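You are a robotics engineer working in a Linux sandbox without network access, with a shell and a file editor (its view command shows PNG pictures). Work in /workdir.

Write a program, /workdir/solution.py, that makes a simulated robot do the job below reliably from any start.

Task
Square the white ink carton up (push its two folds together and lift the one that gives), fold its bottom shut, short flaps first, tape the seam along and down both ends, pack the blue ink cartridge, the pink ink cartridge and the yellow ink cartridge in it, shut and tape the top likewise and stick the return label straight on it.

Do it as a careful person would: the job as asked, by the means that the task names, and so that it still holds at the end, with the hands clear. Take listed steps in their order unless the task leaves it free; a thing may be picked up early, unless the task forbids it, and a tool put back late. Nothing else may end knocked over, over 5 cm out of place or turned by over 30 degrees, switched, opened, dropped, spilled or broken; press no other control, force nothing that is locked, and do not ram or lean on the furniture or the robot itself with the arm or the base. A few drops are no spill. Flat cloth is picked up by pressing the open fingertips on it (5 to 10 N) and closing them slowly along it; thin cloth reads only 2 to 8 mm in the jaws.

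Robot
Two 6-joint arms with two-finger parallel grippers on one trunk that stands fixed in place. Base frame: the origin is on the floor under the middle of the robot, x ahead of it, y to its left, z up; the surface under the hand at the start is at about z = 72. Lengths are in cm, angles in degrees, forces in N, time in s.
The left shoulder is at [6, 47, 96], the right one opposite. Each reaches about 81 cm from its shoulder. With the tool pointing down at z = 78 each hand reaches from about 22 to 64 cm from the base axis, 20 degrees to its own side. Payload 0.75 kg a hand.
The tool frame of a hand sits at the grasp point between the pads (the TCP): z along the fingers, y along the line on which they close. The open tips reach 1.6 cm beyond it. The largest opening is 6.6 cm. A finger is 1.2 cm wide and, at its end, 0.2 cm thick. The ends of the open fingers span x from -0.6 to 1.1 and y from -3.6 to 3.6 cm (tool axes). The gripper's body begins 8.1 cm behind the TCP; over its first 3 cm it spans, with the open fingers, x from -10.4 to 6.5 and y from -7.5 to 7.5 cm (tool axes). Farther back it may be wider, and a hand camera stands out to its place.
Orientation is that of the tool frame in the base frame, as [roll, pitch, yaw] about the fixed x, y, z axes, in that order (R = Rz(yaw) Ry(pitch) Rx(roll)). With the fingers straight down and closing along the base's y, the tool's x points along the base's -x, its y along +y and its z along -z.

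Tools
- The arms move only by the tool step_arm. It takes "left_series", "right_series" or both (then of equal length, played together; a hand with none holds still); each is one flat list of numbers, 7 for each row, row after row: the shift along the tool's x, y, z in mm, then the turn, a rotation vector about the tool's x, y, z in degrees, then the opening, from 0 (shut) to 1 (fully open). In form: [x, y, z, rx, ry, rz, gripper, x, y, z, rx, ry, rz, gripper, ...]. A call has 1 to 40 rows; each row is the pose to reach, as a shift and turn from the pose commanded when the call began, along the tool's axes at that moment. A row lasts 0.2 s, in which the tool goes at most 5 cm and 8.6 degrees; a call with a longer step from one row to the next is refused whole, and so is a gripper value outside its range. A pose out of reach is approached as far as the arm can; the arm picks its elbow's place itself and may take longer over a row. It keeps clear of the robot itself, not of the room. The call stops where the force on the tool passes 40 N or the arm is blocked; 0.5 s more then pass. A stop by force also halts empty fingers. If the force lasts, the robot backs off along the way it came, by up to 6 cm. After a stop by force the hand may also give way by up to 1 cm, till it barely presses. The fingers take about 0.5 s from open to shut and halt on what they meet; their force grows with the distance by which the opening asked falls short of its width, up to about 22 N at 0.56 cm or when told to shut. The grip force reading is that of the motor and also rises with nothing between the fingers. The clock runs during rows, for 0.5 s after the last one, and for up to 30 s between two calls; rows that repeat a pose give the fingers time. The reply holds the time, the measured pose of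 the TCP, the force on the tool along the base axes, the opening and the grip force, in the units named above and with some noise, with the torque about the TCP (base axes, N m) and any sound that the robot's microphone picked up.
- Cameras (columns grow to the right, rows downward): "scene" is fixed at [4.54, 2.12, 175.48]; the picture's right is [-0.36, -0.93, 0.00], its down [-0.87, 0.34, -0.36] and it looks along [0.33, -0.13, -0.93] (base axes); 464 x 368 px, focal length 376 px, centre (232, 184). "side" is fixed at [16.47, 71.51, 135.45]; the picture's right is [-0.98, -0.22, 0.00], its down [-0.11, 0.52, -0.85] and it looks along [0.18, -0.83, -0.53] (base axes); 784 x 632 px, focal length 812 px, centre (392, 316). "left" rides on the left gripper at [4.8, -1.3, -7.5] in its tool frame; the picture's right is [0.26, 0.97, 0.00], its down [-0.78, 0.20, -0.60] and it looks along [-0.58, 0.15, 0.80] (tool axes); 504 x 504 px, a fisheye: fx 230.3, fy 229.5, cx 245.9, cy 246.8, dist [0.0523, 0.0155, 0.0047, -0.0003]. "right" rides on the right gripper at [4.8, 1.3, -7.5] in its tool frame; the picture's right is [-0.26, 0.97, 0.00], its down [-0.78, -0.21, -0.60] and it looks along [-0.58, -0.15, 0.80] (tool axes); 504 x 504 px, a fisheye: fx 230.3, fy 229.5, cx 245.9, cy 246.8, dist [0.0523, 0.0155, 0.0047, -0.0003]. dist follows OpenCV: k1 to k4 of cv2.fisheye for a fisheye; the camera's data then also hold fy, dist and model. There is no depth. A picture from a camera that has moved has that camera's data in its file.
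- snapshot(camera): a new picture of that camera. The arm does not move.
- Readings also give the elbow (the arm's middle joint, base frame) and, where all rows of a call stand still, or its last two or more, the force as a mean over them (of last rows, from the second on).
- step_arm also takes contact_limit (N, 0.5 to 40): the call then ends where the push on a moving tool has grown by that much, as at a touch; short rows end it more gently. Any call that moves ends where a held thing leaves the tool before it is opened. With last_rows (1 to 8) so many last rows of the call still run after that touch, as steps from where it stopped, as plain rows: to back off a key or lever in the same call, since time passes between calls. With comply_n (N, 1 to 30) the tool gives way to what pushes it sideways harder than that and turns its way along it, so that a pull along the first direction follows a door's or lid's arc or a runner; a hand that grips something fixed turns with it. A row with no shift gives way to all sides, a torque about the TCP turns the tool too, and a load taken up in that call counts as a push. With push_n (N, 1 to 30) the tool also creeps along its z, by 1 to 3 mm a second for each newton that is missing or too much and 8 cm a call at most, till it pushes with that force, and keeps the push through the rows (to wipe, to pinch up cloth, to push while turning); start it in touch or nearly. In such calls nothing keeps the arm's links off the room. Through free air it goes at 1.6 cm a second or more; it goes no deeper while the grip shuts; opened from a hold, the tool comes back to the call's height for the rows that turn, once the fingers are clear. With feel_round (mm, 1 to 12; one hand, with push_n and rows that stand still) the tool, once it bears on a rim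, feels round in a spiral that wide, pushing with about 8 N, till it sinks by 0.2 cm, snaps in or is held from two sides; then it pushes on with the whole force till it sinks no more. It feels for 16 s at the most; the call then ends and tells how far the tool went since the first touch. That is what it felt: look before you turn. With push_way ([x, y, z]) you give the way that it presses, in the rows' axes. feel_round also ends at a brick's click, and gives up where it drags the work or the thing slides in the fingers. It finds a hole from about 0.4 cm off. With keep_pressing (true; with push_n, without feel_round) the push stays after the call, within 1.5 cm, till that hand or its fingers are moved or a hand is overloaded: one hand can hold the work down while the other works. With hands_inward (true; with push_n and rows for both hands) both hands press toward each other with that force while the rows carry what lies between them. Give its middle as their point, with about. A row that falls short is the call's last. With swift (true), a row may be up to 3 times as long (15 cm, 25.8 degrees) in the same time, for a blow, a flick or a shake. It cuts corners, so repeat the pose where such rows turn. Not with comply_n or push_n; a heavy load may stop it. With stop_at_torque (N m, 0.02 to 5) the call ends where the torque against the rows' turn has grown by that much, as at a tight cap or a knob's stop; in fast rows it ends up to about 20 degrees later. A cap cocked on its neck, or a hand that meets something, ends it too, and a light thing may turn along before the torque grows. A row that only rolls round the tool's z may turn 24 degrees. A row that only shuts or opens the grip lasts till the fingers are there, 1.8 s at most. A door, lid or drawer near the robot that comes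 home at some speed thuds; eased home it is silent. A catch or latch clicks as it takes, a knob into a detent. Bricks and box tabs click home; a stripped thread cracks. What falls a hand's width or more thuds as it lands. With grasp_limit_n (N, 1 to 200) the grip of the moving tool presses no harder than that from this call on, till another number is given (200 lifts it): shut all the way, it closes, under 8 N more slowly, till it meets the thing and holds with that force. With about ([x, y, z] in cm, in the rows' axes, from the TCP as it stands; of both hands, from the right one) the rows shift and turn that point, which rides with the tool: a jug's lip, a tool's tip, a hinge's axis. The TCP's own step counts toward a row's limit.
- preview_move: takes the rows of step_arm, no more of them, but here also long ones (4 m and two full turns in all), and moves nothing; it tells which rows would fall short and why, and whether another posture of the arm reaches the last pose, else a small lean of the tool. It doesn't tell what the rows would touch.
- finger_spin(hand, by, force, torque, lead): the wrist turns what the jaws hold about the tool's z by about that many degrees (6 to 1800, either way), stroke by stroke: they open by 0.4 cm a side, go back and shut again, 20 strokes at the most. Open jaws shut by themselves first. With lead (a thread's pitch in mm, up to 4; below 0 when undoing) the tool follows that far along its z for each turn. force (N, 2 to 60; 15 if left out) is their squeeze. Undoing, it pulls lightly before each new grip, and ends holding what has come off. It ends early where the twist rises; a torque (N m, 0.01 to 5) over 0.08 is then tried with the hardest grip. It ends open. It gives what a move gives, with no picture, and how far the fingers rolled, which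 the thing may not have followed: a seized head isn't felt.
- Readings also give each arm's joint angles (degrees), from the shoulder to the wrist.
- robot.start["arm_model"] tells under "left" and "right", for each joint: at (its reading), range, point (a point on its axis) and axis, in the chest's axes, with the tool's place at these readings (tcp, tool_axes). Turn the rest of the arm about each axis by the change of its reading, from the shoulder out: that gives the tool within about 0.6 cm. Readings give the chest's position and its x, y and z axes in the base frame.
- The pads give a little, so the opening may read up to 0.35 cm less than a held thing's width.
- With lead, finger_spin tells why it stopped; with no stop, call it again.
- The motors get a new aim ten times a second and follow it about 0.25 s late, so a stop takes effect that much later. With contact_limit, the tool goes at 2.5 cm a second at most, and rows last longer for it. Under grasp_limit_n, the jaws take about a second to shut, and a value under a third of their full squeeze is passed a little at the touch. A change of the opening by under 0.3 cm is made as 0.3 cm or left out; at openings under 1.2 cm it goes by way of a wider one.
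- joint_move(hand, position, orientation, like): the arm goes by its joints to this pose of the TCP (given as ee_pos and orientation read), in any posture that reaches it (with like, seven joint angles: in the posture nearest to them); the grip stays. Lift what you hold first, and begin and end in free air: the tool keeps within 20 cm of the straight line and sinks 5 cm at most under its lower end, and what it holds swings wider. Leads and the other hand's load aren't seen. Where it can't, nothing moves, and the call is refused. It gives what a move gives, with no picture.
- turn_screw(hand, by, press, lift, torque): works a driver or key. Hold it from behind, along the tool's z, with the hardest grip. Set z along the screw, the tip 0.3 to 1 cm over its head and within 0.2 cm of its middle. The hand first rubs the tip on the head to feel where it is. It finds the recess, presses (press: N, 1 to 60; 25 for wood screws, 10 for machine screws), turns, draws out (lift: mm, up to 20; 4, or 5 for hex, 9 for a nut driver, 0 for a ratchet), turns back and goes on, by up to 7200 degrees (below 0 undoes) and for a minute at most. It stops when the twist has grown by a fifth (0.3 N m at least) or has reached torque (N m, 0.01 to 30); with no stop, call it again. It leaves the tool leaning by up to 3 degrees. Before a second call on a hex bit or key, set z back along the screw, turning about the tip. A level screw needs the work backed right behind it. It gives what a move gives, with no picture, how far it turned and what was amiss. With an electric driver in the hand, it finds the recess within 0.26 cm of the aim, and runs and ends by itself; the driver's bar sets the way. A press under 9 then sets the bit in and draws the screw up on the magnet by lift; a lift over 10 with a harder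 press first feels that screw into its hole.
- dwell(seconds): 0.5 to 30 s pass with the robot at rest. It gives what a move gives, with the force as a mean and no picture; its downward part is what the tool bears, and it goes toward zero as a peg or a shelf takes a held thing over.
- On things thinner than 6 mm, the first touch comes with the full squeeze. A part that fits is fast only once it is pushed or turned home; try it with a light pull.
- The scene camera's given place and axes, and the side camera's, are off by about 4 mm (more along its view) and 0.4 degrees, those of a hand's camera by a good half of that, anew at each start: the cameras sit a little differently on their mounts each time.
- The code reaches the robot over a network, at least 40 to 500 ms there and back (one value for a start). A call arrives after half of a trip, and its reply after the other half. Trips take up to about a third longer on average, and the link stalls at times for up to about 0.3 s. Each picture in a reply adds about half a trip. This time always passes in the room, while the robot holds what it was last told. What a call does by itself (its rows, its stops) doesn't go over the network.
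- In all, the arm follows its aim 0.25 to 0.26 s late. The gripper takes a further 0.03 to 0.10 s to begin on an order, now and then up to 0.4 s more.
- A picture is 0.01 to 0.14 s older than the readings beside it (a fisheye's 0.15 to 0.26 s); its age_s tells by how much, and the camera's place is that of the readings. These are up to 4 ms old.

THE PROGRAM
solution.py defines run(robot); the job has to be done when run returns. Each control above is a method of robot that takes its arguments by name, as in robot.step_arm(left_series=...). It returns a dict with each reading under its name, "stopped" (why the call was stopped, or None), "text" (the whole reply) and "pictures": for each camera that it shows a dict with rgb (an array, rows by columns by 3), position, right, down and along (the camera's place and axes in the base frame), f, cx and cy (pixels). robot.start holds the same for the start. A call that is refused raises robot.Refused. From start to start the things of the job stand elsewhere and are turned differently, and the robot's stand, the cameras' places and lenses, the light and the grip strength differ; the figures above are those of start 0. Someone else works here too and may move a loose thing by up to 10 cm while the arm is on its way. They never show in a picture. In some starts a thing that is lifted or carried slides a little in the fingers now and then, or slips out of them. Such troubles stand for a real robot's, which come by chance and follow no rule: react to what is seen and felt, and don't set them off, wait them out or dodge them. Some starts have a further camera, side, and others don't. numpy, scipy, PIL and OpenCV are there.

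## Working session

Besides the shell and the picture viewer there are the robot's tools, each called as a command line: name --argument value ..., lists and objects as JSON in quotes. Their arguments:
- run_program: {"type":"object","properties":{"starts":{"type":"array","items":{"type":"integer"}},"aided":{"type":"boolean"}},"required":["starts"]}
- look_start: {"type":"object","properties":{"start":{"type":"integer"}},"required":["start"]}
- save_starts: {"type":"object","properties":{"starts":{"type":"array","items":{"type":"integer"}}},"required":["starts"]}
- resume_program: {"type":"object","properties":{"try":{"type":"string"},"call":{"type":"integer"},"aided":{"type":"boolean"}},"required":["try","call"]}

Start 0 reads:
time_s: 0.0
left_ee_pos: [34.97, 5.28, 97.71]
left_orientation: [179.4, -0.4, -179.9]
left_force: [0.5, -0.5, 0.2]
left_ft_torque: [-0.02, -0.03, 0.01]
left_opening: 6.59
left_grip_force: 0.0
left_joint angles: [55.2, 32.3, 0.0, 58.7, 0.0, 89.8, 55.3]
left_elbow: [18.0, 29.7, 118.2]
right_ee_pos: [33.94, -33.28, 97.51]
right_orientation: [-179.8, -0.5, -180.0]
right_force: [0.2, 0.2, 0.4]
right_ft_torque: [0.0, 0.0, -0.01]
right_opening: 6.59
right_grip_force: 0.0
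right_joint angles: [26.1, -6.2, 0.0, 113.6, 0.1, 73.2, 26.0]
right_elbow: [8.4, -45.81, 126.5]
chest position: [-0.02, 0.0, 96.0]
chest axes: [[1.0, 0.0, 0.0], [0.0, 1.0, 0.0], [0.0, 0.0, 1.0]]
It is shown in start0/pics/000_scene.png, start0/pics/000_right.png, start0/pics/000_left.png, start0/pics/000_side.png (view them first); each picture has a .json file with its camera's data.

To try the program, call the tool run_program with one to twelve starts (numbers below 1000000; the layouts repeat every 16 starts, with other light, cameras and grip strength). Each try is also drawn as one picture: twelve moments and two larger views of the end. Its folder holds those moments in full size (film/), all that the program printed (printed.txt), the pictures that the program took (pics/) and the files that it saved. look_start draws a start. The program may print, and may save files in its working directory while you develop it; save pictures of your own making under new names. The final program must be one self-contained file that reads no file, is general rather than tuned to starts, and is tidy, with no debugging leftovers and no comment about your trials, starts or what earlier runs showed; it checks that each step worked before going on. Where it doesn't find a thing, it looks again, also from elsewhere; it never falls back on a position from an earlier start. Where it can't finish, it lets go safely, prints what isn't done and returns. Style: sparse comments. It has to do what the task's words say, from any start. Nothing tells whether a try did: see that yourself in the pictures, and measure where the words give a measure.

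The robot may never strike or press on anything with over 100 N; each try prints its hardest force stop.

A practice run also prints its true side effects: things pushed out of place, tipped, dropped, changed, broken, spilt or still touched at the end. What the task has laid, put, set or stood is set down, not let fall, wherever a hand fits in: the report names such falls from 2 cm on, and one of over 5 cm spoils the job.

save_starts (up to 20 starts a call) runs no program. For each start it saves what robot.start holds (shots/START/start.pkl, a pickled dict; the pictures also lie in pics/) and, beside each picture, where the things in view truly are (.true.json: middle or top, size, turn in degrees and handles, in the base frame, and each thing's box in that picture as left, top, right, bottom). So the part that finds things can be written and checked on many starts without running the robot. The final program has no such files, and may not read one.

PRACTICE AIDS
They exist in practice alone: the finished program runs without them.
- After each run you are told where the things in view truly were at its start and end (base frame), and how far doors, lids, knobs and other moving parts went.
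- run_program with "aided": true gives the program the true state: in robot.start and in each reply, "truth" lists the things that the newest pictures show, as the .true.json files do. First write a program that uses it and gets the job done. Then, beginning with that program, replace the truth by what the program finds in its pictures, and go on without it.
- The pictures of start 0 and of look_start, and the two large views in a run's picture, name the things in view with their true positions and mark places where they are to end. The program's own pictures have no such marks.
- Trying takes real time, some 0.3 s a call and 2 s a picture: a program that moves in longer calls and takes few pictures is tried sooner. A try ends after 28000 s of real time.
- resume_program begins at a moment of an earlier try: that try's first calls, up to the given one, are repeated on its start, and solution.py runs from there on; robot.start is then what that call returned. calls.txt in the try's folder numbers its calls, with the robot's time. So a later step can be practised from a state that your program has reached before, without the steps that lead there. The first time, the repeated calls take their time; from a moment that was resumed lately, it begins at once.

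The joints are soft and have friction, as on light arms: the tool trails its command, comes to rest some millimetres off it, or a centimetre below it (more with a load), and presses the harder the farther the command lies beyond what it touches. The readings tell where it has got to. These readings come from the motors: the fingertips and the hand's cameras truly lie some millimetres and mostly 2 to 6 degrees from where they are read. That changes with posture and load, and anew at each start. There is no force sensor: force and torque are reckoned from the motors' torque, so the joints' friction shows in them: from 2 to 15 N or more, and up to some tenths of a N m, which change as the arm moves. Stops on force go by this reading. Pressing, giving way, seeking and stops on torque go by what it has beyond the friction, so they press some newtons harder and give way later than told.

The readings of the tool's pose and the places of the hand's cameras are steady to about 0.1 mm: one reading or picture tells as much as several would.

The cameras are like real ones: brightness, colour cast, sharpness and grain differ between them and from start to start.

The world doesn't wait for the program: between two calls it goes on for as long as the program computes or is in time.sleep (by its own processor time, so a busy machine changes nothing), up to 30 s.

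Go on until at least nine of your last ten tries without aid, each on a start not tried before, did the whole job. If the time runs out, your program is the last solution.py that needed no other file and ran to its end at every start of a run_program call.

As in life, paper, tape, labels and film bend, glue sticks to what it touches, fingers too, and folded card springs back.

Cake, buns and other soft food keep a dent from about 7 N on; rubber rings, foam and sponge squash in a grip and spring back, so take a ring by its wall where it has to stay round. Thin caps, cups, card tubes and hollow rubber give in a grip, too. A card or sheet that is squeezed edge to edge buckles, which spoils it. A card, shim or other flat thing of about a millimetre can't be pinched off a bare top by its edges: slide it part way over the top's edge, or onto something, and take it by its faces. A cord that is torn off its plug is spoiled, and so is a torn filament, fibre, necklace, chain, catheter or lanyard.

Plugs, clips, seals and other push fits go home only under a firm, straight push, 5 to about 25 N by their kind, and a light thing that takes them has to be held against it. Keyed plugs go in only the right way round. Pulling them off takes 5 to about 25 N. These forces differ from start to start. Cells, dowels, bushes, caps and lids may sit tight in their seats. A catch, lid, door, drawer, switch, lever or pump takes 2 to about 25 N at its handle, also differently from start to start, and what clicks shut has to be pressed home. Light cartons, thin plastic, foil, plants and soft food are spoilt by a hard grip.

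```bash
cd /workdir; ls -laR . | head -50; nproc; free -g; python3 -V
```

```text
.:
total 16
drwxr-xr-x  4 agent agent 4096 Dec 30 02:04 .
drwxr-xr-x 22 root  root  4096 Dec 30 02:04 ..
drwxr-xr-x  2 agent agent 4096 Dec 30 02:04 pics
drwxr-xr-x  3 agent agent 4096 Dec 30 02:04 start0

./pics:
total 8
drwxr-xr-x 2 agent agent 4096 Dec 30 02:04 .
drwxr-xr-x 4 agent agent 4096 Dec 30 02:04 ..

./start0:
total 12
drwxr-xr-x 3 agent agent 4096 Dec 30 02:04 .
drwxr-xr-x 4 agent agent 4096 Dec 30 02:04 ..
drwxr-xr-x 2 agent agent 4096 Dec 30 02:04 pics

./start0/pics:
total 1588
drwxr-xr-x 2 agent agent   4096 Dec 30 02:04 .
drwxr-xr-x 3 agent agent   4096 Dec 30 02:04 ..
-rw-r--r-- 1 agent agent    271 Jan  1  1970 000_left.json
-rw-r--r-- 1 agent agent 332943 Jan  1  1970 000_left.png
-rw-r--r-- 1 agent agent    273 Jan  1  1970 000_right.json
-rw-r--r-- 1 agent agent 335151 Jan  1  1970 000_right.png
-rw-r--r-- 1 agent agent    195 Jan  1  1970 000_scene.json
-rw-r--r-- 1 agent agent 294084 Jan  1  1970 000_scene.png
-rw-r--r-- 1 agent agent    197 Jan  1  1970 000_side.json
-rw-r--r-- 1 agent agent 634696 Jan  1  1970 000_side.png
2
               total        used        free      shared  buff/cache   available
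Mem:               3           0           3           0           0           3
Swap:              0           0           0
Python 3.13.15
```

View /workdir/start0/pics/000_scene.png

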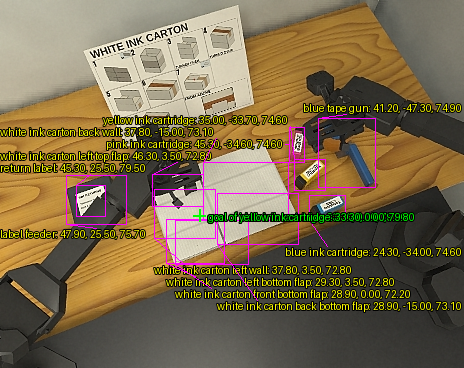

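View /workdir/start0/pics/000_side.png

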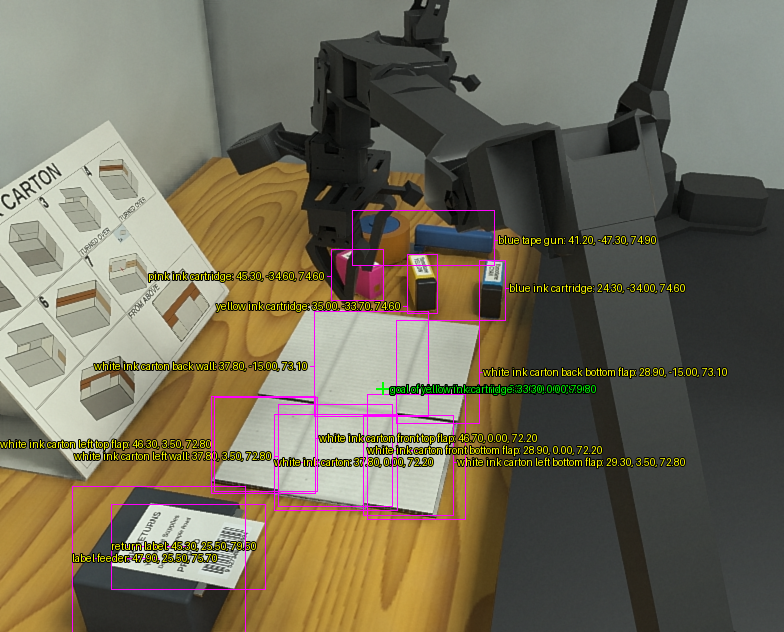

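View /workdir/start0/pics/000_left.png

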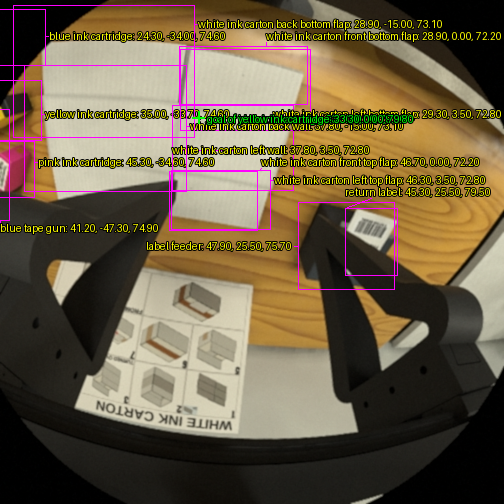

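View /workdir/start0/pics/000_right.png

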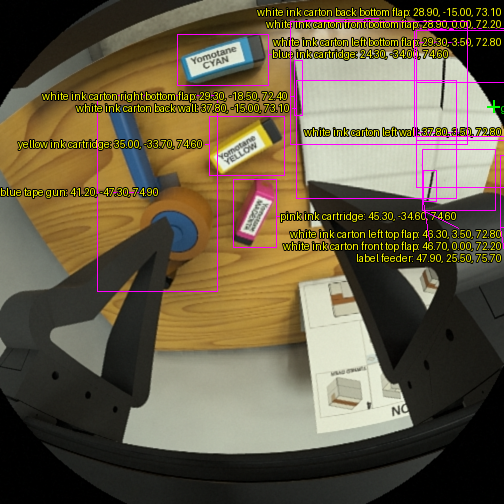

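save_starts --starts '[0,1,2,3,4,5,6,7,8,9,10,11,12,13,14,15]'

```text
shots/0: start.pkl, pics/000_scene.true.json, pics/000_right.true.json, pics/000_left.true.json, pics/000_side.true.json
shots/1: start.pkl, pics/000_scene.true.json, pics/000_right.true.json, pics/000_left.true.json, pics/000_side.true.json
shots/2: start.pkl, pics/000_scene.true.json, pics/000_right.true.json, pics/000_left.true.json, pics/000_side.true.json
shots/3: start.pkl, pics/000_scene.true.json, pics/000_right.true.json, pics/000_left.true.json, pics/000_side.true.json
shots/4: start.pkl, pics/000_scene.true.json, pics/000_right.true.json, pics/000_left.true.json, pics/000_side.true.json
shots/5: start.pkl, pics/000_scene.true.json, pics/000_right.true.json, pics/000_left.true.json, pics/000_side.true.json
shots/6: start.pkl, pics/000_scene.true.json, pics/000_right.true.json, pics/000_left.true.json, pics/000_side.true.json
shots/7: start.pkl, pics/000_scene.true.json, pics/000_right.true.json, pics/000_left.true.json, pics/000_side.true.json
shots/8: start.pkl, pics/000_scene.true.json, pics/000_right.true.json, pics/000_left.true.json, pics/000_side.true.json
shots/9: start.pkl, pics/000_scene.true.json, pics/000_right.true.json, pics/000_left.true.json, pics/000_side.true.json
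shots/10: start.pkl, pics/000_scene.true.json, pics/000_right.true.json, pics/000_left.true.json, pics/000_side.true.json
shots/11: start.pkl, pics/000_scene.true.json, pics/000_right.true.json, pics/000_left.true.json, pics/000_side.true.json
shots/12: start.pkl, pics/000_scene.true.json, pics/000_right.true.json, pics/000_left.true.json, pics/000_side.true.json
shots/13: start.pkl, pics/000_scene.true.json, pics/000_right.true.json, pics/000_left.true.json, pics/000_side.true.json
shots/14: start.pkl, pics/000_scene.true.json, pics/000_right.true.json, pics/000_left.true.json, pics/000_side.true.json
shots/15: start.pkl, pics/000_scene.true.json, pics/000_right.true.json, pics/000_left.true.json, pics/000_side.true.json
```

```bash
cd /workdir; cat start0/pics/*.json; pip list 2>/dev/null
```

```text
{"position": [30.26, 3.96, 105.18], "right": [-0.2569, 0.9664, 0.0128], "down": [0.7795, 0.1994, 0.5938], "along": [0.5712, 0.1626, -0.8046], "f": 230.3, "cx": 245.9, "cy": 246.8, "fy": 229.5, "dist": [0.0523, 0.0155, 0.0047, -0.0003], "model": "fisheye", "age_s": 0.227}{"position": [29.32, -31.96, 105.1], "right": [0.2562, 0.9666, -0.0051], "down": [0.7805, -0.2038, 0.591], "along": [0.5702, -0.1554, -0.8066], "f": 230.3, "cx": 245.9, "cy": 246.8, "fy": 229.5, "dist": [0.0523, 0.0155, 0.0047, -0.0003], "model": "fisheye", "age_s": 0.236}{"position": [4.54, 2.12, 175.48], "right": [-0.3634, -0.9316, 0.0], "down": [-0.8707, 0.3397, -0.3558], "along": [0.3315, -0.1293, -0.9346], "f": 375.9, "cx": 232.0, "cy": 184.0, "age_s": 0.088}{"position": [16.47, 71.51, 135.45], "right": [-0.9766, -0.2152, 0.0], "down": [-0.1146, 0.5199, -0.8465], "along": [0.1821, -0.8267, -0.5324], "f": 811.9, "cx": 392.0, "cy": 316.0, "age_s": 0.081}
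```

```bash
cd /workdir; ls shots/0 shots/0/pics; cat shots/0/pics/000_scene.true.json; echo; python3 -c "
import pickle,pprint
d=pickle.load(open('shots/0/start.pkl','rb'))
for k,v in d.items():
    if k=='pictures':
        for c,p in v.items(): print(c,{a:(b if a!='rgb' else b.shape) for a,b in p.items()})
    else: print(k); pprint.pprint(v,width=200)
"; python3 -c "
import numpy,scipy,cv2,PIL;print(numpy.__version__,scipy.__version__,cv2.__version__,PIL.__version__)
import matplotlib"
```

```text
shots/0:
pics
start.pkl

shots/0/pics:
000_left.json
000_left.png
000_left.true.json
000_right.json
000_right.png
000_right.true.json
000_scene.json
000_scene.png
000_scene.true.json
000_side.json
000_side.png
000_side.true.json
{"time_s": 0.0, "things": [{"name": "white ink carton", "centre": [37.8, 0.0, 72.2], "size": [22.0, 10.1, 0.4], "yaw": -90.0, "tilt": 0, "foot_top_z": [72.0, 72.3]}, {"name": "blue ink cartridge", "centre": [24.3, -34.0, 74.6], "size": [3.0, 9.0, 5.2], "yaw": 3.0, "tilt": 0, "foot_top_z": [72.0, 77.2], "box": [309, 195, 345, 220]}, {"name": "white ink carton inside", "top": [33.3, 0.0, 79.8], "size": [20.8, 13.8], "yaw": -90.0}, {"name": "pink ink cartridge", "centre": [45.3, -34.6, 74.6], "size": [3.0, 9.0, 5.2], "yaw": -123.0, "tilt": 0, "foot_top_z": [72.0, 77.2], "box": [289, 127, 304, 162]}, {"name": "yellow ink cartridge", "centre": [35.0, -33.7, 74.6], "size": [3.0, 9.0, 5.2], "yaw": 21.0, "tilt": 0, "foot_top_z": [72.0, 77.2], "box": [294, 159, 325, 190]}, {"name": "return label", "centre": [45.3, 25.5, 79.5], "size": [7.6, 11.4, 0.0], "yaw": -90.0, "tilt": 0, "foot_top_z": [79.4, 79.6], "box": [76, 185, 105, 216]}, {"name": "white ink carton left wall", "centre": [37.8, 3.5, 72.8], "moves": "turns", "axis": [-1.0, 0.0, 0.0], "pivot": [37.8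, -4.0, 72.9], "now": 2.0, "shut_open": [90.0, 0.0], "box": [154, 189, 215, 238]}, {"name": "white ink carton left bottom flap", "centre": [29.3, 3.5, 72.8], "handles": [[26.3, 1.1, 72.9]], "moves": "turns", "axis": [0.0, -1.0, 0.03], "pivot": [33.1, 3.5, 72.8], "now": 0.0, "shut_open": [90.0, 0.0], "box": [166, 219, 224, 263]}, {"name": "white ink carton front bottom flap", "centre": [28.9, 0.0, 72.2], "handles": [[25.9, 3.6, 72.2]], "moves": "turns", "axis": [0.0, 1.0, 0.0], "pivot": [32.7, 0.0, 72.2], "now": 0.0, "shut_open": [90.0, 0.0], "box": [175, 220, 248, 264]}, {"name": "white ink carton left top flap", "centre": [46.3, 3.5, 72.8], "handles": [[49.3, 3.5, 72.8]], "moves": "turns", "axis": [0.0, 1.0, -0.03], "pivot": [42.5, 3.5, 72.8], "now": 0.0, "shut_open": [90.0, 0.0], "box": [152, 174, 203, 206]}, {"name": "blue tape gun", "centre": [41.2, -47.3, 74.9], "size": [30.7, 12.5, 5.8], "yaw": -2.0, "tilt": 0, "foot_top_z": [72.0, 77.8], "handles": [[31.7, -48.7, 74.9]], "box": [318, 118, 375, 187]}, {"name": "white ink carton front top flap", "centre": [46.7, 0.0, 72.2], "handles": [[49.7, 0.0, 72.2]], "moves": "turns", "axis": [0.0, -1.0, 0.0], "pivot": [42.9, 0.0, 72.2], "now": 0.0, "shut_open": [90.0, 0.0]}, {"name": "white ink carton right bottom flap", "centre": [29.3, -18.5, 72.4], "handles": [[26.3, -16.1, 72.4]], "moves": "turns", "axis": [0.0, 1.0, -0.03], "pivot": [33.1, -18.5, 72.4], "now": -0.0, "shut_open": [90.0, 0.0]}, {"name": "white ink carton back wall", "centre": [37.8, -15.0, 73.1], "moves": "turns", "axis": [-1.0, 0.0, 0.0], "pivot": [37.8, -26.0, 72.9], "now": 178.0, "shut_open": [90.0, 0.0], "box": [203, 162, 288, 220]}, {"name": "white ink carton back bottom flap", "centre": [28.9, -15.0, 73.1], "handles": [[25.9, -18.6, 73.1]], "moves": "turns",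 "axis": [0.0, -1.0, 0.0], "pivot": [32.7, -15.0, 73.1], "now": 0.0, "shut_open": [90.0, 0.0], "box": [217, 193, 298, 244]}, {"name": "label feeder", "centre": [47.9, 25.5, 75.7], "size": [12.0, 11.8, 7.5], "yaw": -90.0, "tilt": 0, "foot_top_z": [72.0, 79.5], "box": [66, 175, 126, 224]}]}
stopped
None
text
('time_s: 0.0\n'
 'left_ee_pos: [34.97, 5.28, 97.71]\n'
 'left_orientation: [179.4, -0.4, -179.9]\n'
 'left_force: [0.5, -0.5, 0.2]\n'
 'left_ft_torque: [-0.02, -0.03, 0.01]\n'
 'left_opening: 6.59\n'
 'left_grip_force: 0.0\n'
 'left_joint angles: [55.2, 32.3, 0.0, 58.7, 0.0, 89.8, 55.3]\n'
 'left_elbow: [18.0, 29.7, 118.2]\n'
 'right_ee_pos: [33.94, -33.28, 97.51]\n'
 'right_orientation: [-179.8, -0.5, -180.0]\n'
 'right_force: [0.2, 0.2, 0.4]\n'
 'right_ft_torque: [0.0, 0.0, -0.01]\n'
 'right_opening: 6.59\n'
 'right_grip_force: 0.0\n'
 'right_joint angles: [26.1, -6.2, 0.0, 113.6, 0.1, 73.2, 26.0]\n'
 'right_elbow: [8.4, -45.81, 126.5]\n'
 'chest position: [-0.02, 0.0, 96.0]\n'
 'chest axes: [[1.0, 0.0, 0.0], [0.0, 1.0, 0.0], [0.0, 0.0, 1.0]]')
time_s
0.0
left_ee_pos
[34.97, 5.28, 97.71]
left_orientation
[179.4, -0.4, -179.9]
left_force
[0.5, -0.5, 0.2]
left_ft_torque
[-0.02, -0.03, 0.01]
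left_opening
6.59
left_grip_force
0.0
left_joint angles
[55.2, 32.3, 0.0, 58.7, 0.0, 89.8, 55.3]
left_elbow
[18.0, 29.7, 118.2]
right_ee_pos
[33.94, -33.28, 97.51]
right_orientation
[-179.8, -0.5, -180.0]
right_force
[0.2, 0.2, 0.4]
right_ft_torque
[0.0, 0.0, -0.01]
right_opening
6.59
right_grip_force
0.0
right_joint angles
[26.1, -6.2, 0.0, 113.6, 0.1, 73.2, 26.0]
right_elbow
[8.4, -45.81, 126.5]
chest position
[-0.02, 0.0, 96.0]
chest axes
[[1.0, 0.0, 0.0], [0.0, 1.0, 0.0], [0.0, 0.0, 1.0]]
scene {'position': array([  4.54,   2.12, 175.48]), 'right': array([-0.3634, -0.9316,  0.    ]), 'down': array([-0.8707,  0.3397, -0.3558]), 'along': array([ 0.3315, -0.1293, -0.9346]), 'f': 375.9, 'cx': 232.0, 'cy': 184.0, 'age_s': 0.088, 'rgb': (368, 464, 3)}
right {'position': array([ 29.32, -31.96, 105.1 ]), 'right': array([ 0.2562,  0.9666, -0.0051]), 'down': array([ 0.7805, -0.2038,  0.591 ]), 'along': array([ 0.5702, -0.1554, -0.8066]), 'f': 230.3, 'cx': 245.9, 'cy': 246.8, 'fy': 229.5, 'dist': array([ 0.0523,  0.0155,  0.0047, -0.0003]), 'model': 'fisheye', 'age_s': 0.236, 'rgb': (504, 504, 3)}
left {'position': array([ 30.26,   3.96, 105.18]), 'right': array([-0.2569,  0.9664,  0.0128]), 'down': array([0.7795, 0.1994, 0.5938]), 'along': array([ 0.5712,  0.1626, -0.8046]), 'f': 230.3, 'cx': 245.9, 'cy': 246.8, 'fy': 229.5, 'dist': array([ 0.0523,  0.0155,  0.0047, -0.0003]), 'model': 'fisheye', 'age_s': 0.227, 'rgb': (504, 504, 3)}
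side {'position': array([ 16.47,  71.51, 135.45]), 'right': array([-0.9766, -0.2152,  0.    ]), 'down': array([-0.1146,  0.5199, -0.8465]), 'along': array([ 0.1821, -0.8267, -0.5324]), 'f': 811.9, 'cx': 392.0, 'cy': 316.0, 'age_s': 0.081, 'rgb': (632, 784, 3)}
arm_model
{'left': {'at': [55.23, 32.27, 0.0, 58.7, 0.02, 89.83, 55.26],
          'axis': [[0.0, 0.0, -1.0], [0.8214, 0.5703, 0.0], [0.0, 0.0, 0.0], [0.8214, 0.5703, 0.0], [-0.5702, 0.8213, 0.0169], [0.8214, 0.5703, -0.0004], [0.0083, -0.0113, 0.9999]],
          'point': [[6.0, 47.0, -4.8], [6.0, 47.0, 0.0], [6.0, 47.0, 0.0], [18.01, 29.71, 22.19], [29.41, 13.28, 21.85], [35.11, 5.07, 21.68], [35.03, 5.19, 11.21]],
          'range': [[-175.0, 175.0], [-104.0, 70.0], [0.0, 0.0], [2.0, 178.0], [-175.0, 175.0], [-105.0, 126.0], [-175.0, 175.0]],
          'slides': [False, False, False, False, False, False, False],
          'tcp': [34.96, 5.29, 1.71],
          'tool_axes': [[-1.0, -0.0014, 0.0074], [-0.0013, 0.9999, 0.0113], [-0.0075, 0.0113, -0.9999]]},
 'right': {'at': [26.12, -6.17, 0.0, 113.59, 0.07, 73.16, 26.03],
           'axis': [[0.0, 0.0, 1.0], [-0.4403, 0.8979, 0.0], [0.0, 0.0, 0.0], [-0.4403, 0.8979, 0.0], [0.8567, 0.4201, -0.2994], [-0.4399, 0.898, 0.0012], [-0.0097, -0.0034, -0.9999]],
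           'point': [[6.0, -47.0, -4.81], [6.0, -47.0, 0.0], [6.0, -47.0, 0.0], [8.42, -45.81, 30.47], [25.56, -37.41, 24.48], [34.12, -33.21, 21.48], [34.02, -33.25, 11.01]],
           'range': [[-175.0, 175.0], [-104.0, 70.0], [0.0, 0.0], [2.0, 178.0], [-175.0, 175.0], [-105.0, 126.0], [-175.0, 175.0]],
           'slides': [False, False, False, False, False, False, False],
           'tcp': [33.94, -33.28, 1.51],
           'tool_axes': [[-1.0, -0.0003, 0.0089], [-0.0004, 1.0, -0.0034], [-0.0089, -0.0034, -1.0]]}}
2.3.5 1.16.1 4.12.0 12.3.0Traceback (most recent call last):
  File "<string>", line 3, in <module>
    import matplotlib
ModuleNotFoundError: No module named 'matplotlib'
```

```bash
cd /workdir; mkdir -p v; python3 -c "
from PIL import Image
import os
for k in range(2):
    W=Image.new('RGB',(464*4,368*2))
    for i in range(8):
        W.paste(Image.open(f'shots/{k*8+i}/pics/000_scene.png'),((i%4)*464,(i//4)*368))
    W.save(f'v/scenes{k}.png')
"
python3 - <<'E'
import json,glob,pickle
for s in range(16):
    T={}
    for f in glob.glob(f'/workdir/shots/{s}/pics/*.true.json'):
        for t in json.load(open(f))['things']: T[t['name']]=t
    d=pickle.load(open(f'/workdir/shots/{s}/start.pkl','rb'))
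    print(s,list(d['pictures']),d['left_ee_pos'],d['right_ee_pos'],d['chest position'],d['arm_model']['left']['point'][1],d['pictures']['scene']['position'],d['pictures']['scene']['f'])
    for n,t in T.items():
        if 'moves' not in t: print('   ',n,t.get('centre',t.get('top')),t['size'],t['yaw'],t.get('handles',''))
E
```

```text
0 ['scene', 'right', 'left', 'side'] [34.97, 5.28, 97.71] [33.94, -33.28, 97.51] [-0.02, 0.0, 96.0] [6.0, 47.0, 0.0] [  4.54   2.12 175.48] 375.9
    white ink carton [37.8, 0.0, 72.2] [22.0, 10.1, 0.4] -90.0 
    blue ink cartridge [24.3, -34.0, 74.6] [3.0, 9.0, 5.2] 3.0 
    white ink carton inside [33.3, 0.0, 79.8] [20.8, 13.8] -90.0 
    pink ink cartridge [45.3, -34.6, 74.6] [3.0, 9.0, 5.2] -123.0 
    yellow ink cartridge [35.0, -33.7, 74.6] [3.0, 9.0, 5.2] 21.0 
    return label [45.3, 25.5, 79.5] [7.6, 11.4, 0.0] -90.0 
    blue tape gun [41.2, -47.3, 74.9] [30.7, 12.5, 5.8] -2.0 [[31.7, -48.7, 74.9]]
    label feeder [47.9, 25.5, 75.7] [12.0, 11.8, 7.5] -90.0 
1 ['scene', 'right', 'left', 'side'] [34.13, 9.56, 104.51] [34.51, -23.72, 105.85] [-0.01, 0.0, 96.0] [6.0, 47.0, 0.0] [ 28.52 -31.1  178.43] 344.5
    blue ink cartridge [34.6, -33.9, 74.6] [3.0, 9.0, 5.2] -19.0 
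    white ink carton inside [35.4, 3.7, 79.8] [20.8, 13.8] -88.0 
    pink ink cartridge [41.3, -33.9, 74.6] [3.0, 9.0, 5.2] 9.0 
    yellow ink cartridge [54.3, -31.0, 74.6] [3.0, 9.0, 5.2] 166.0 
    return label [67.1, 24.5, 79.5] [7.6, 11.4, 0.0] -88.0 
2 ['scene', 'right', 'left', 'side'] [34.96, 5.57, 100.67] [43.49, -29.68, 103.75] [-0.01, -0.01, 95.99] [6.0, 47.0, 0.0] [ 28.18 -12.39 175.55] 362.9
    white ink carton [42.8, 0.0, 72.2] [22.0, 10.1, 0.4] -90.0 
    blue ink cartridge [35.4, -32.3, 74.6] [3.0, 9.0, 5.2] -170.0 
    white ink carton inside [38.3, 0.0, 79.8] [20.8, 13.8] -90.0 
    pink ink cartridge [52.5, -31.2, 74.6] [3.0, 9.0, 5.2] -60.0 
    yellow ink cartridge [42.7, -34.0, 74.6] [3.0, 9.0, 5.2] 2.0 
    return label [50.3, 25.5, 79.5] [7.6, 11.4, 0.0] -90.0 
    blue tape gun [46.2, -47.3, 74.9] [30.7, 12.5, 5.8] -2.0 [[36.7, -48.7, 74.9]]
    label feeder [52.9, 25.5, 75.7] [12.0, 11.8, 7.5] -90.0 
3 ['scene', 'right', 'left', 'side'] [41.01, 8.18, 95.98] [44.36, -30.24, 102.0] [0.0, -0.01, 96.02] [6.0, 47.0, 0.0] [  9.29 -15.71 174.78] 320.6
    white ink carton [47.5, 3.5, 72.2] [22.0, 10.1, 0.4] -103.0 
    blue ink cartridge [29.3, -34.0, 74.6] [3.0, 9.0, 5.2] 3.0 
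    white ink carton inside [43.1, 4.5, 79.8] [20.8, 13.8] -103.0 
    pink ink cartridge [36.0, -34.0, 74.6] [3.0, 9.0, 5.2] -2.0 
    yellow ink cartridge [45.2, -32.6, 74.6] [3.0, 9.0, 5.2] -74.0 
    return label [50.3, 25.5, 79.5] [7.6, 11.4, 0.0] -90.0 
    label feeder [52.9, 25.5, 75.7] [12.0, 11.8, 7.5] -90.0 
    blue tape gun [46.2, -47.3, 74.9] [30.7, 12.5, 5.8] -2.0 [[36.7, -48.7, 74.9]]
4 ['scene', 'right', 'left', 'side'] [29.09, 0.85, 105.84] [41.61, -29.93, 104.88] [0.01, -0.01, 95.99] [6.0, 47.0, 0.0] [ 21.08 -25.03 176.91] 284.3
    white ink carton [37.8, 0.0, 72.2] [22.0, 10.1, 0.4] -90.0 
    blue ink cartridge [24.3, -34.0, 74.6] [3.0, 9.0, 5.2] 3.0 
    white ink carton inside [33.3, 0.0, 79.8] [20.8, 13.8] -90.0 
    pink ink cartridge [31.0, -34.0, 74.6] [3.0, 9.0, 5.2] -2.0 
    yellow ink cartridge [44.3, -30.5, 74.6] [3.0, 9.0, 5.2] 88.0 
    return label [45.3, 25.5, 79.5] [7.6, 11.4, 0.0] -90.0 
    blue tape gun [41.2, -47.3, 74.9] [30.7, 12.5, 5.8] -2.0 [[31.7, -48.7, 74.9]]
    label feeder [47.9, 25.5, 75.7] [12.0, 11.8, 7.5] -90.0 
5 ['scene', 'right', 'left', 'side'] [34.91, 5.84, 100.8] [34.19, -24.14, 105.61] [-0.0, -0.01, 96.01] [6.0, 47.0, 0.0] [ -5.87  -2.6  209.15] 505.5
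    blue ink cartridge [24.3, -34.0, 74.6] [3.0, 9.0, 5.2] 3.0 
    white ink carton inside [33.3, 0.0, 79.8] [20.8, 13.8] -90.0 
    pink ink cartridge [31.0, -34.0, 74.6] [3.0, 9.0, 5.2] -2.0 
    yellow ink cartridge [37.7, -34.0, 74.6] [3.0, 9.0, 5.2] 2.0 
    return label [45.3, 25.5, 79.5] [7.6, 11.4, 0.0] -90.0 
    label feeder [47.9, 25.5, 75.7] [12.0, 11.8, 7.5] -90.0 
6 ['scene', 'right', 'left', 'side'] [35.35, 1.52, 96.21] [34.84, -34.3, 99.4] [-0.0, -0.0, 96.0] [6.0, 47.0, 0.0] [ 18.1    9.66 177.71] 399.0
    blue ink cartridge [24.3, -34.0, 74.6] [3.0, 9.0, 5.2] 3.0 
    white ink carton inside [33.3, 0.0, 79.8] [20.8, 13.8] -90.0 
    pink ink cartridge [31.0, -34.0, 74.6] [3.0, 9.0, 5.2] -2.0 
    yellow ink cartridge [38.6, -34.5, 74.6] [3.0, 9.0, 5.2] 69.0 
    return label [45.3, 25.5, 79.5] [7.6, 11.4, 0.0] -90.0 
    blue tape gun [41.2, -47.3, 74.9] [30.7, 12.5, 5.8] -2.0 [[31.7, -48.7, 74.9]]
7 ['scene', 'right', 'left', 'side'] [34.54, 7.88, 99.53] [40.19, -24.44, 104.0] [-0.0, -0.01, 96.0] [6.0, 47.0, 0.0] [ -5.34  -9.31 208.56] 505.5
    blue ink cartridge [34.8, -34.0, 74.6] [3.0, 9.0, 5.2] -20.0 
    white ink carton inside [39.5, -0.9, 79.8] [20.8, 13.8] -90.0 
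    pink ink cartridge [46.1, -33.4, 74.6] [3.0, 9.0, 5.2] 16.0 
    yellow ink cartridge [56.0, -33.6, 74.6] [3.0, 9.0, 5.2] 62.0 
    return label [65.3, 24.1, 79.5] [7.6, 11.4, 0.0] -57.0 
8 ['scene', 'right', 'left', 'side'] [34.72, 7.22, 103.33] [35.93, -28.2, 95.41] [0.02, 0.0, 96.01] [6.0, 47.0, 0.0] [  7.74  -7.91 176.31] 372.3
    white ink carton [49.0, 1.9, 72.2] [22.0, 10.1, 0.4] -111.0 
    blue ink cartridge [35.5, -33.0, 74.6] [3.0, 9.0, 5.2] 2.0 
    white ink carton inside [44.8, 3.5, 79.8] [20.8, 13.8] -111.0 
    pink ink cartridge [43.1, -36.2, 74.6] [3.0, 9.0, 5.2] -5.0 
    yellow ink cartridge [58.0, -30.7, 74.6] [3.0, 9.0, 5.2] -140.0 
    return label [66.9, 25.2, 79.5] [7.6, 11.4, 0.0] -93.0 
    blue tape gun [50.2, -51.5, 74.9] [30.7, 12.5, 5.8] 11.0 [[41.3, -55.0, 74.9]]
9 ['scene', 'right', 'left', 'side'] [34.67, 7.28, 103.84] [40.35, -27.86, 105.13] [-0.02, 0.0, 95.99] [6.0, 47.0, 0.0] [ 14.77 -15.64 173.48] 350.1
    white ink carton [46.0, 0.5, 72.2] [22.0, 10.1, 0.4] -110.0 
    blue ink cartridge [36.4, -32.3, 74.6] [3.0, 9.0, 5.2] 18.0 
    white ink carton inside [41.8, 2.0, 79.8] [20.8, 13.8] -110.0 
    pink ink cartridge [63.5, -29.2, 74.6] [3.0, 9.0, 5.2] -27.0 
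    yellow ink cartridge [44.2, -31.6, 74.6] [3.0, 9.0, 5.2] 2.0 
    return label [59.1, 26.6, 79.5] [7.6, 11.4, 0.0] -58.0 
    blue tape gun [62.7, -45.0, 74.9] [30.7, 12.5, 5.8] -3.0 [[53.3, -46.2, 74.9]]
    label feeder [61.3, 28.0, 75.7] [12.0, 11.8, 7.5] -58.0 
10 ['scene', 'right', 'left', 'side'] [41.25, 6.69, 95.14] [31.42, -16.29, 104.92] [-0.0, 0.02, 96.0] [6.0, 47.0, 0.0] [  6.61  -2.18 176.34] 388.2
    blue ink cartridge [33.6, -36.6, 74.6] [3.0, 9.0, 5.2] 2.0 
    white ink carton inside [35.8, 8.3, 79.8] [20.8, 13.8] -84.0 
    pink ink cartridge [57.6, -37.4, 74.6] [3.0, 9.0, 5.2] -176.0 
    yellow ink cartridge [42.9, -32.7, 74.6] [3.0, 9.0, 5.2] -174.0 
    return label [57.2, 30.0, 79.5] [7.6, 11.4, 0.0] -119.0 
11 ['scene', 'right', 'left', 'side'] [34.13, 9.5, 98.64] [37.89, -30.23, 103.96] [-0.02, -0.0, 96.01] [6.0, 47.0, 0.0] [ 31.21  -5.66 179.28] 330.1
    blue ink cartridge [34.3, -34.0, 74.6] [3.0, 9.0, 5.2] 3.0 
    white ink carton inside [43.3, 0.0, 79.8] [20.8, 13.8] -90.0 
    pink ink cartridge [56.4, -33.7, 74.6] [3.0, 9.0, 5.2] -82.0 
    yellow ink cartridge [47.7, -34.0, 74.6] [3.0, 9.0, 5.2] 2.0 
    return label [55.3, 25.5, 79.5] [7.6, 11.4, 0.0] -90.0 
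    blue tape gun [51.2, -47.3, 74.9] [30.7, 12.5, 5.8] -2.0 [[41.7, -48.7, 74.9]]
    label feeder [57.9, 25.5, 75.7] [12.0, 11.8, 7.5] -90.0 
12 ['scene', 'right', 'left', 'side'] [35.07, 4.63, 97.94] [40.72, -33.62, 105.05] [-0.01, -0.0, 96.0] [6.0, 47.0, 0.0] [  5.39 -18.82 211.28] 463.8
    white ink carton [37.8, 0.0, 72.2] [22.0, 10.1, 0.4] -90.0 
    blue ink cartridge [24.3, -34.0, 74.6] [3.0, 9.0, 5.2] 3.0 
    white ink carton inside [33.3, 0.0, 79.8] [20.8, 13.8] -90.0 
    pink ink cartridge [31.0, -34.0, 74.6] [3.0, 9.0, 5.2] -2.0 
    yellow ink cartridge [46.9, -36.2, 74.6] [3.0, 9.0, 5.2] 78.0 
    return label [45.3, 25.5, 79.5] [7.6, 11.4, 0.0] -90.0 
    blue tape gun [41.2, -47.3, 74.9] [30.7, 12.5, 5.8] -2.0 [[31.7, -48.7, 74.9]]
    label feeder [47.9, 25.5, 75.7] [12.0, 11.8, 7.5] -90.0 
13 ['scene', 'right', 'left', 'side'] [35.22, 3.61, 100.09] [40.04, -30.87, 96.6] [-0.01, 0.02, 95.98] [6.0, 47.0, 0.0] [ -3.99   7.24 209.15] 505.5
    white ink carton [37.8, 0.0, 72.2] [22.0, 10.1, 0.4] -90.0 
    blue ink cartridge [24.3, -34.0, 74.6] [3.0, 9.0, 5.2] 3.0 
    white ink carton inside [33.3, 0.0, 79.8] [20.8, 13.8] -90.0 
    pink ink cartridge [35.9, -33.0, 74.6] [3.0, 9.0, 5.2] 26.0 
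    yellow ink cartridge [46.0, -34.8, 74.6] [3.0, 9.0, 5.2] -58.0 
    return label [45.3, 25.5, 79.5] [7.6, 11.4, 0.0] -90.0 
    blue tape gun [41.2, -47.3, 74.9] [30.7, 12.5, 5.8] -2.0 [[31.7, -48.7, 74.9]]
14 ['scene', 'right', 'left', 'side'] [28.71, 4.23, 105.29] [35.46, -22.17, 99.65] [0.0, 0.0, 95.99] [6.0, 47.0, 0.0] [  4.81 -32.8  208.75] 436.8
    blue ink cartridge [24.3, -34.0, 74.6] [3.0, 9.0, 5.2] 3.0 
    white ink carton inside [41.8, 5.0, 79.8] [20.8, 13.8] -93.0 
    pink ink cartridge [31.0, -34.0, 74.6] [3.0, 9.0, 5.2] -2.0 
    yellow ink cartridge [40.7, -32.0, 74.6] [3.0, 9.0, 5.2] 86.0 
    return label [45.3, 25.5, 79.5] [7.6, 11.4, 0.0] -90.0 
    blue tape gun [41.2, -47.3, 74.9] [30.7, 12.5, 5.8] -2.0 [[31.7, -48.7, 74.9]]
    label feeder [47.9, 25.5, 75.7] [12.0, 11.8, 7.5] -90.0 
15 ['scene', 'right', 'left', 'side'] [28.31, 6.49, 105.25] [32.82, -30.39, 106.11] [0.01, -0.03, 96.0] [6.0, 47.0, 0.0] [ 11.   -13.06 174.41] 407.6
    blue ink cartridge [38.2, -34.1, 74.6] [3.0, 9.0, 5.2] 23.0 
    white ink carton inside [40.1, -2.9, 79.8] [20.8, 13.8] -71.0 
    pink ink cartridge [48.0, -35.5, 74.6] [3.0, 9.0, 5.2] 1.0 
    yellow ink cartridge [56.5, -33.1, 74.6] [3.0, 9.0, 5.2] -7.0 
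    return label [49.8, 27.1, 79.5] [7.6, 11.4, 0.0] -56.0 
    blue tape gun [55.4, -47.8, 74.9] [30.7, 12.5, 5.8] 0.0 [[46.1, -49.5, 74.9]]
    label feeder [51.9, 28.5, 75.7] [12.0, 11.8, 7.5] -56.0 
```

View /workdir/v/scenes0.png

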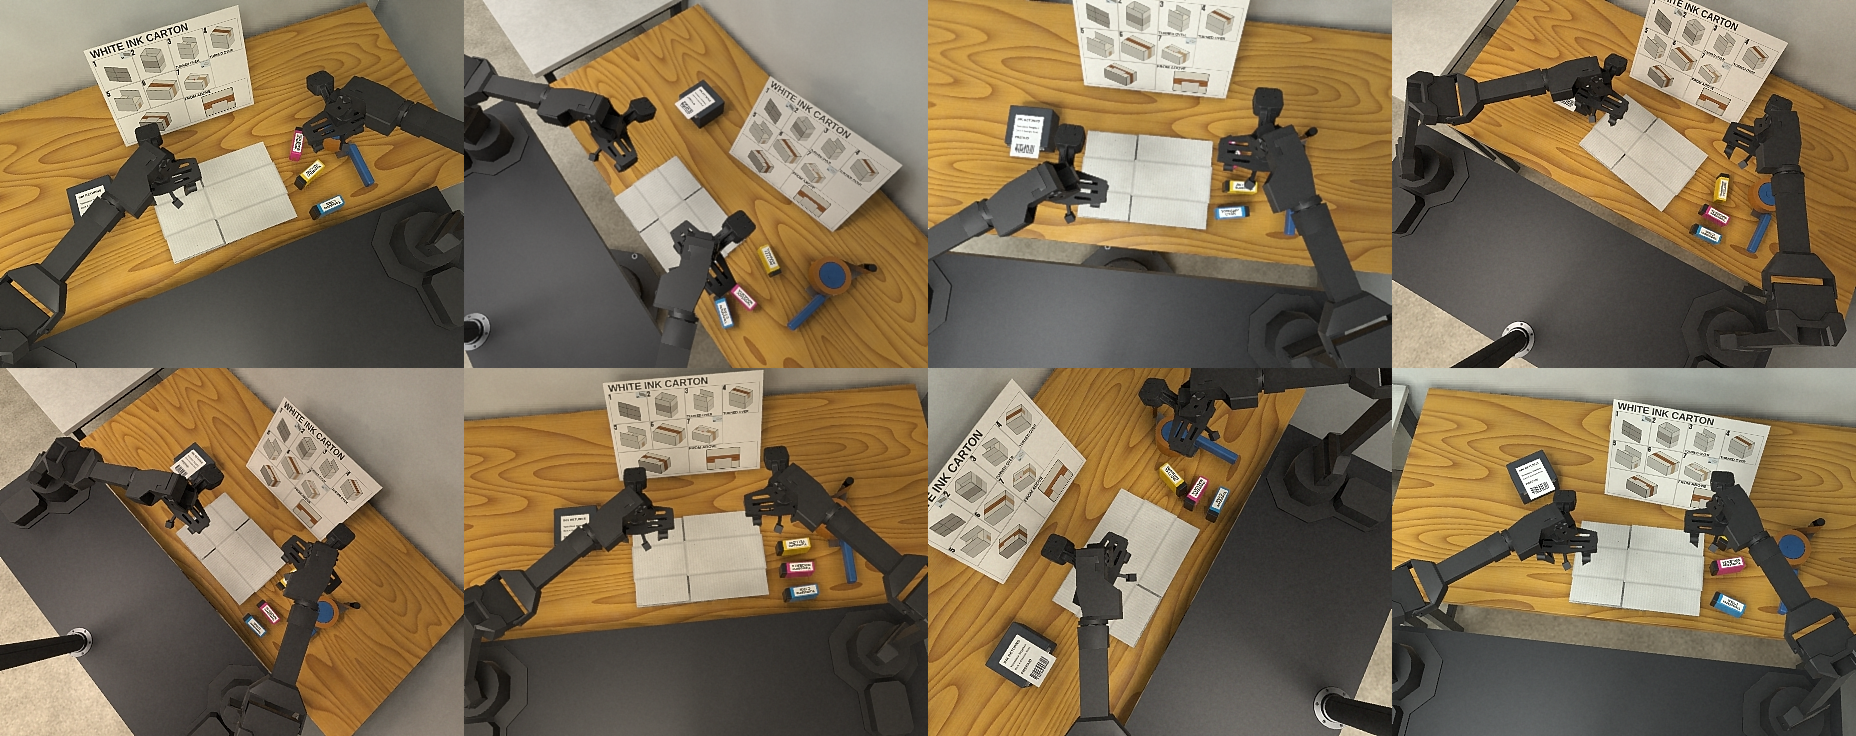

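View /workdir/v/scenes1.png

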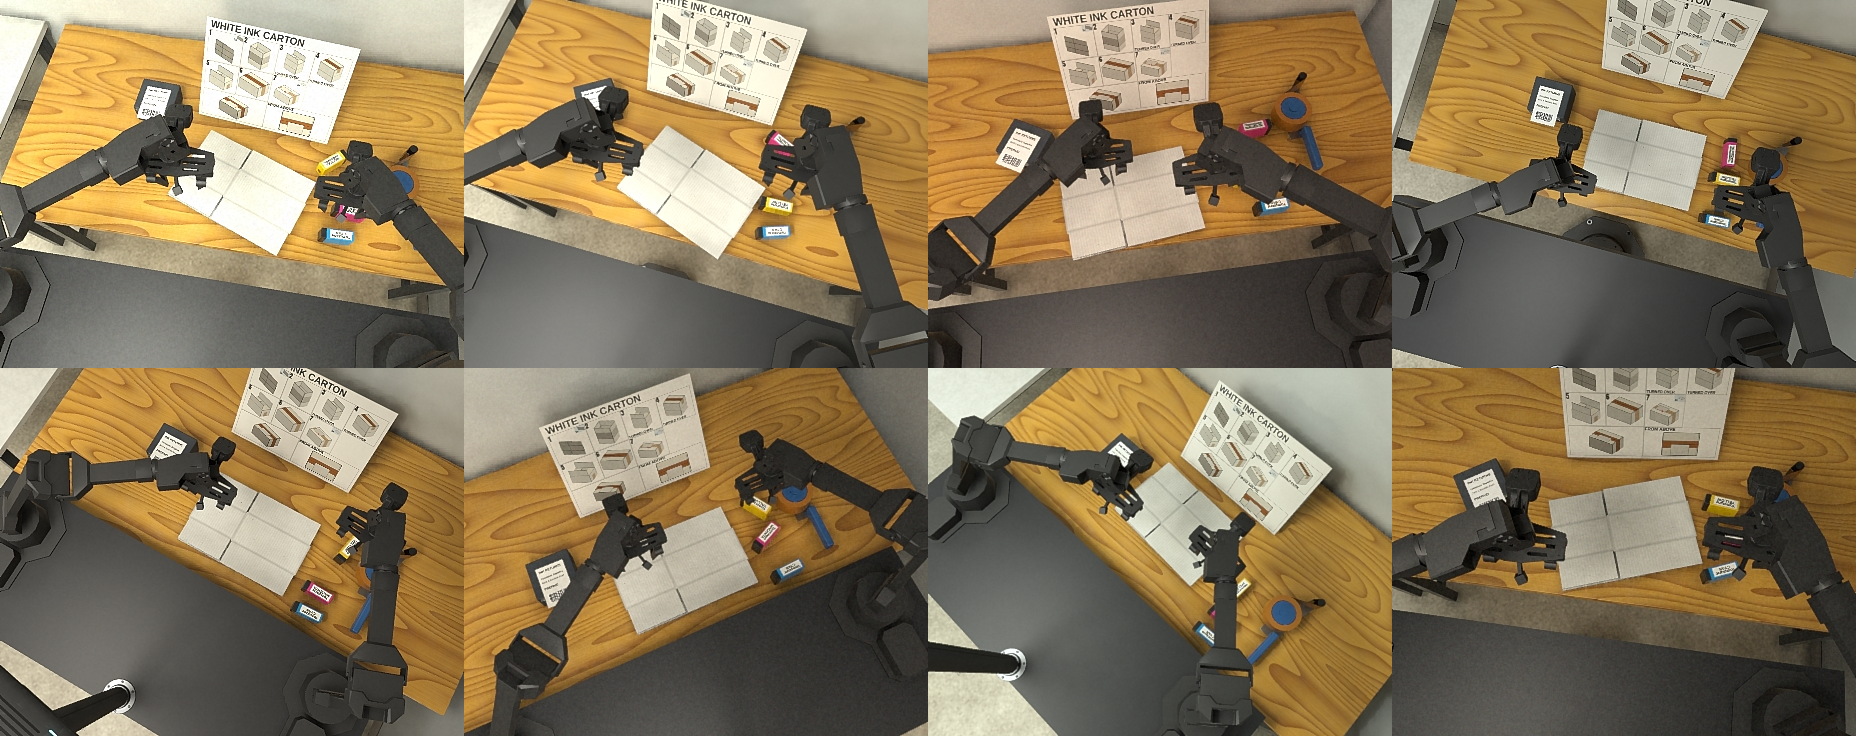

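```bash
cd /workdir; python3 -c "
from PIL import Image
for k in range(2):
    W=Image.new('RGB',(784*2,632*2))
    for i,s in enumerate([[1,2,3,4],[7,9,10,14]][k]):
        W.paste(Image.open(f'shots/{s}/pics/000_side.png'),((i%2)*784,(i//2)*632))
    W.save(f'v/sides{k}.png')
"; cat shots/*/pics/000_side.json | sed 's/}/}\n/g' | cut -c1-200
```

```text
{"position": [16.47, 71.51, 135.45], "right": [-0.9766, -0.2152, 0.0], "down": [-0.1146, 0.5199, -0.8465], "along": [0.1821, -0.8267, -0.5324], "f": 811.9, "cx": 392.0, "cy": 316.0, "age_s": 0.081}
{"position": [-10.23, 47.17, 194.2], "right": [-0.7294, -0.6841, 0.0], "down": [-0.5485, 0.5849, -0.5976], "along": [0.4088, -0.4359, -0.8018], "f": 851.3, "cx": 392.0, "cy": 316.0, "age_s": 0.03}
{"position": [20.53, -68.71, 151.99], "right": [0.954, -0.2998, 0.0], "down": [-0.2144, -0.6822, -0.6991], "along": [0.2096, 0.6669, -0.7151], "f": 604.2, "cx": 392.0, "cy": 316.0, "age_s": 0.127}
{"position": [78.34, -57.27, 152.89], "right": [0.7655, 0.6434, 0.0], "down": [0.4873, -0.5797, -0.653], "along": [-0.4202, 0.4999, -0.7573], "f": 649.8, "cx": 392.0, "cy": 316.0, "age_s": 0.037}
{"position": [-50.69, 73.9, 209.44], "right": [-0.7165, -0.6976, 0.0], "down": [-0.4922, 0.5055, -0.7086], "along": [0.4944, -0.5077, -0.7056], "f": 868.2, "cx": 392.0, "cy": 316.0, "age_s": 0.038}
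{"position": [63.55, 60.6, 142.94], "right": [-0.9104, 0.4137, 0.0], "down": [0.2701, 0.5944, -0.7575], "along": [-0.3133, -0.6896, -0.6529], "f": 650.4, "cx": 392.0, "cy": 316.0, "age_s": 0.085}
{"position": [48.25, -70.45, 148.97], "right": [0.9376, 0.3478, 0.0], "down": [0.2405, -0.6484, -0.7224], "along": [-0.2512, 0.6773, -0.6915], "f": 654.6, "cx": 392.0, "cy": 316.0, "age_s": 0.097}
{"position": [29.24, -76.24, 141.96], "right": [0.9844, -0.1761, 0.0], "down": [-0.1106, -0.6183, -0.7781], "along": [0.1371, 0.766, -0.6281], "f": 666.0, "cx": 392.0, "cy": 316.0, "age_s": 0.073}
{"position": [22.22, 61.51, 143.32], "right": [-0.9657, -0.2596, 0.0], "down": [-0.1655, 0.6157, -0.7704], "along": [0.2, -0.744, -0.6375], "f": 761.8, "cx": 392.0, "cy": 316.0, "age_s": 0.059}
{"position": [6.95, 70.21, 185.57], "right": [-0.94, -0.3413, 0.0], "down": [-0.2604, 0.7172, -0.6464], "along": [0.2206, -0.6076, -0.763], "f": 868.2, "cx": 392.0, "cy": 316.0, "age_s": 0.028}
{"position": [63.05, 65.24, 137.0], "right": [-0.9227, 0.3854, 0.0], "down": [0.2307, 0.5524, -0.801], "along": [-0.3087, -0.7391, -0.5987], "f": 700.3, "cx": 392.0, "cy": 316.0, "age_s": 0.092}
{"position": [-2.98, -76.26, 132.13], "right": [0.8773, -0.48, 0.0], "down": [-0.2743, -0.5012, -0.8207], "along": [0.394, 0.72, -0.5714], "f": 837.3, "cx": 392.0, "cy": 316.0, "age_s": 0.046}
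{"position": [-0.56, -45.64, 163.31], "right": [0.7445, -0.6676, 0.0], "down": [-0.5643, -0.6294, -0.5342], "along": [0.3566, 0.3978, -0.8453], "f": 559.3, "cx": 392.0, "cy": 316.0, "age_s": 0.073}
{"position": [13.31, -71.73, 146.68], "right": [0.844, -0.5363, 0.0], "down": [-0.3492, -0.5496, -0.759], "along": [0.407, 0.6406, -0.6511], "f": 664.9, "cx": 392.0, "cy": 316.0, "age_s": 0.036}
{"position": [21.83, 66.06, 145.37], "right": [-0.9426, -0.3339, 0.0], "down": [-0.1992, 0.5624, -0.8025], "along": [0.2679, -0.7565, -0.5966], "f": 705.6, "cx": 392.0, "cy": 316.0, "age_s": 0.099}
{"position": [18.98, 60.05, 149.21], "right": [-0.931, -0.3651, 0.0], "down": [-0.2427, 0.619, -0.747], "along": [0.2727, -0.6954, -0.6649], "f": 723.7, "cx": 392.0, "cy": 316.0, "age_s": 0.038}
```

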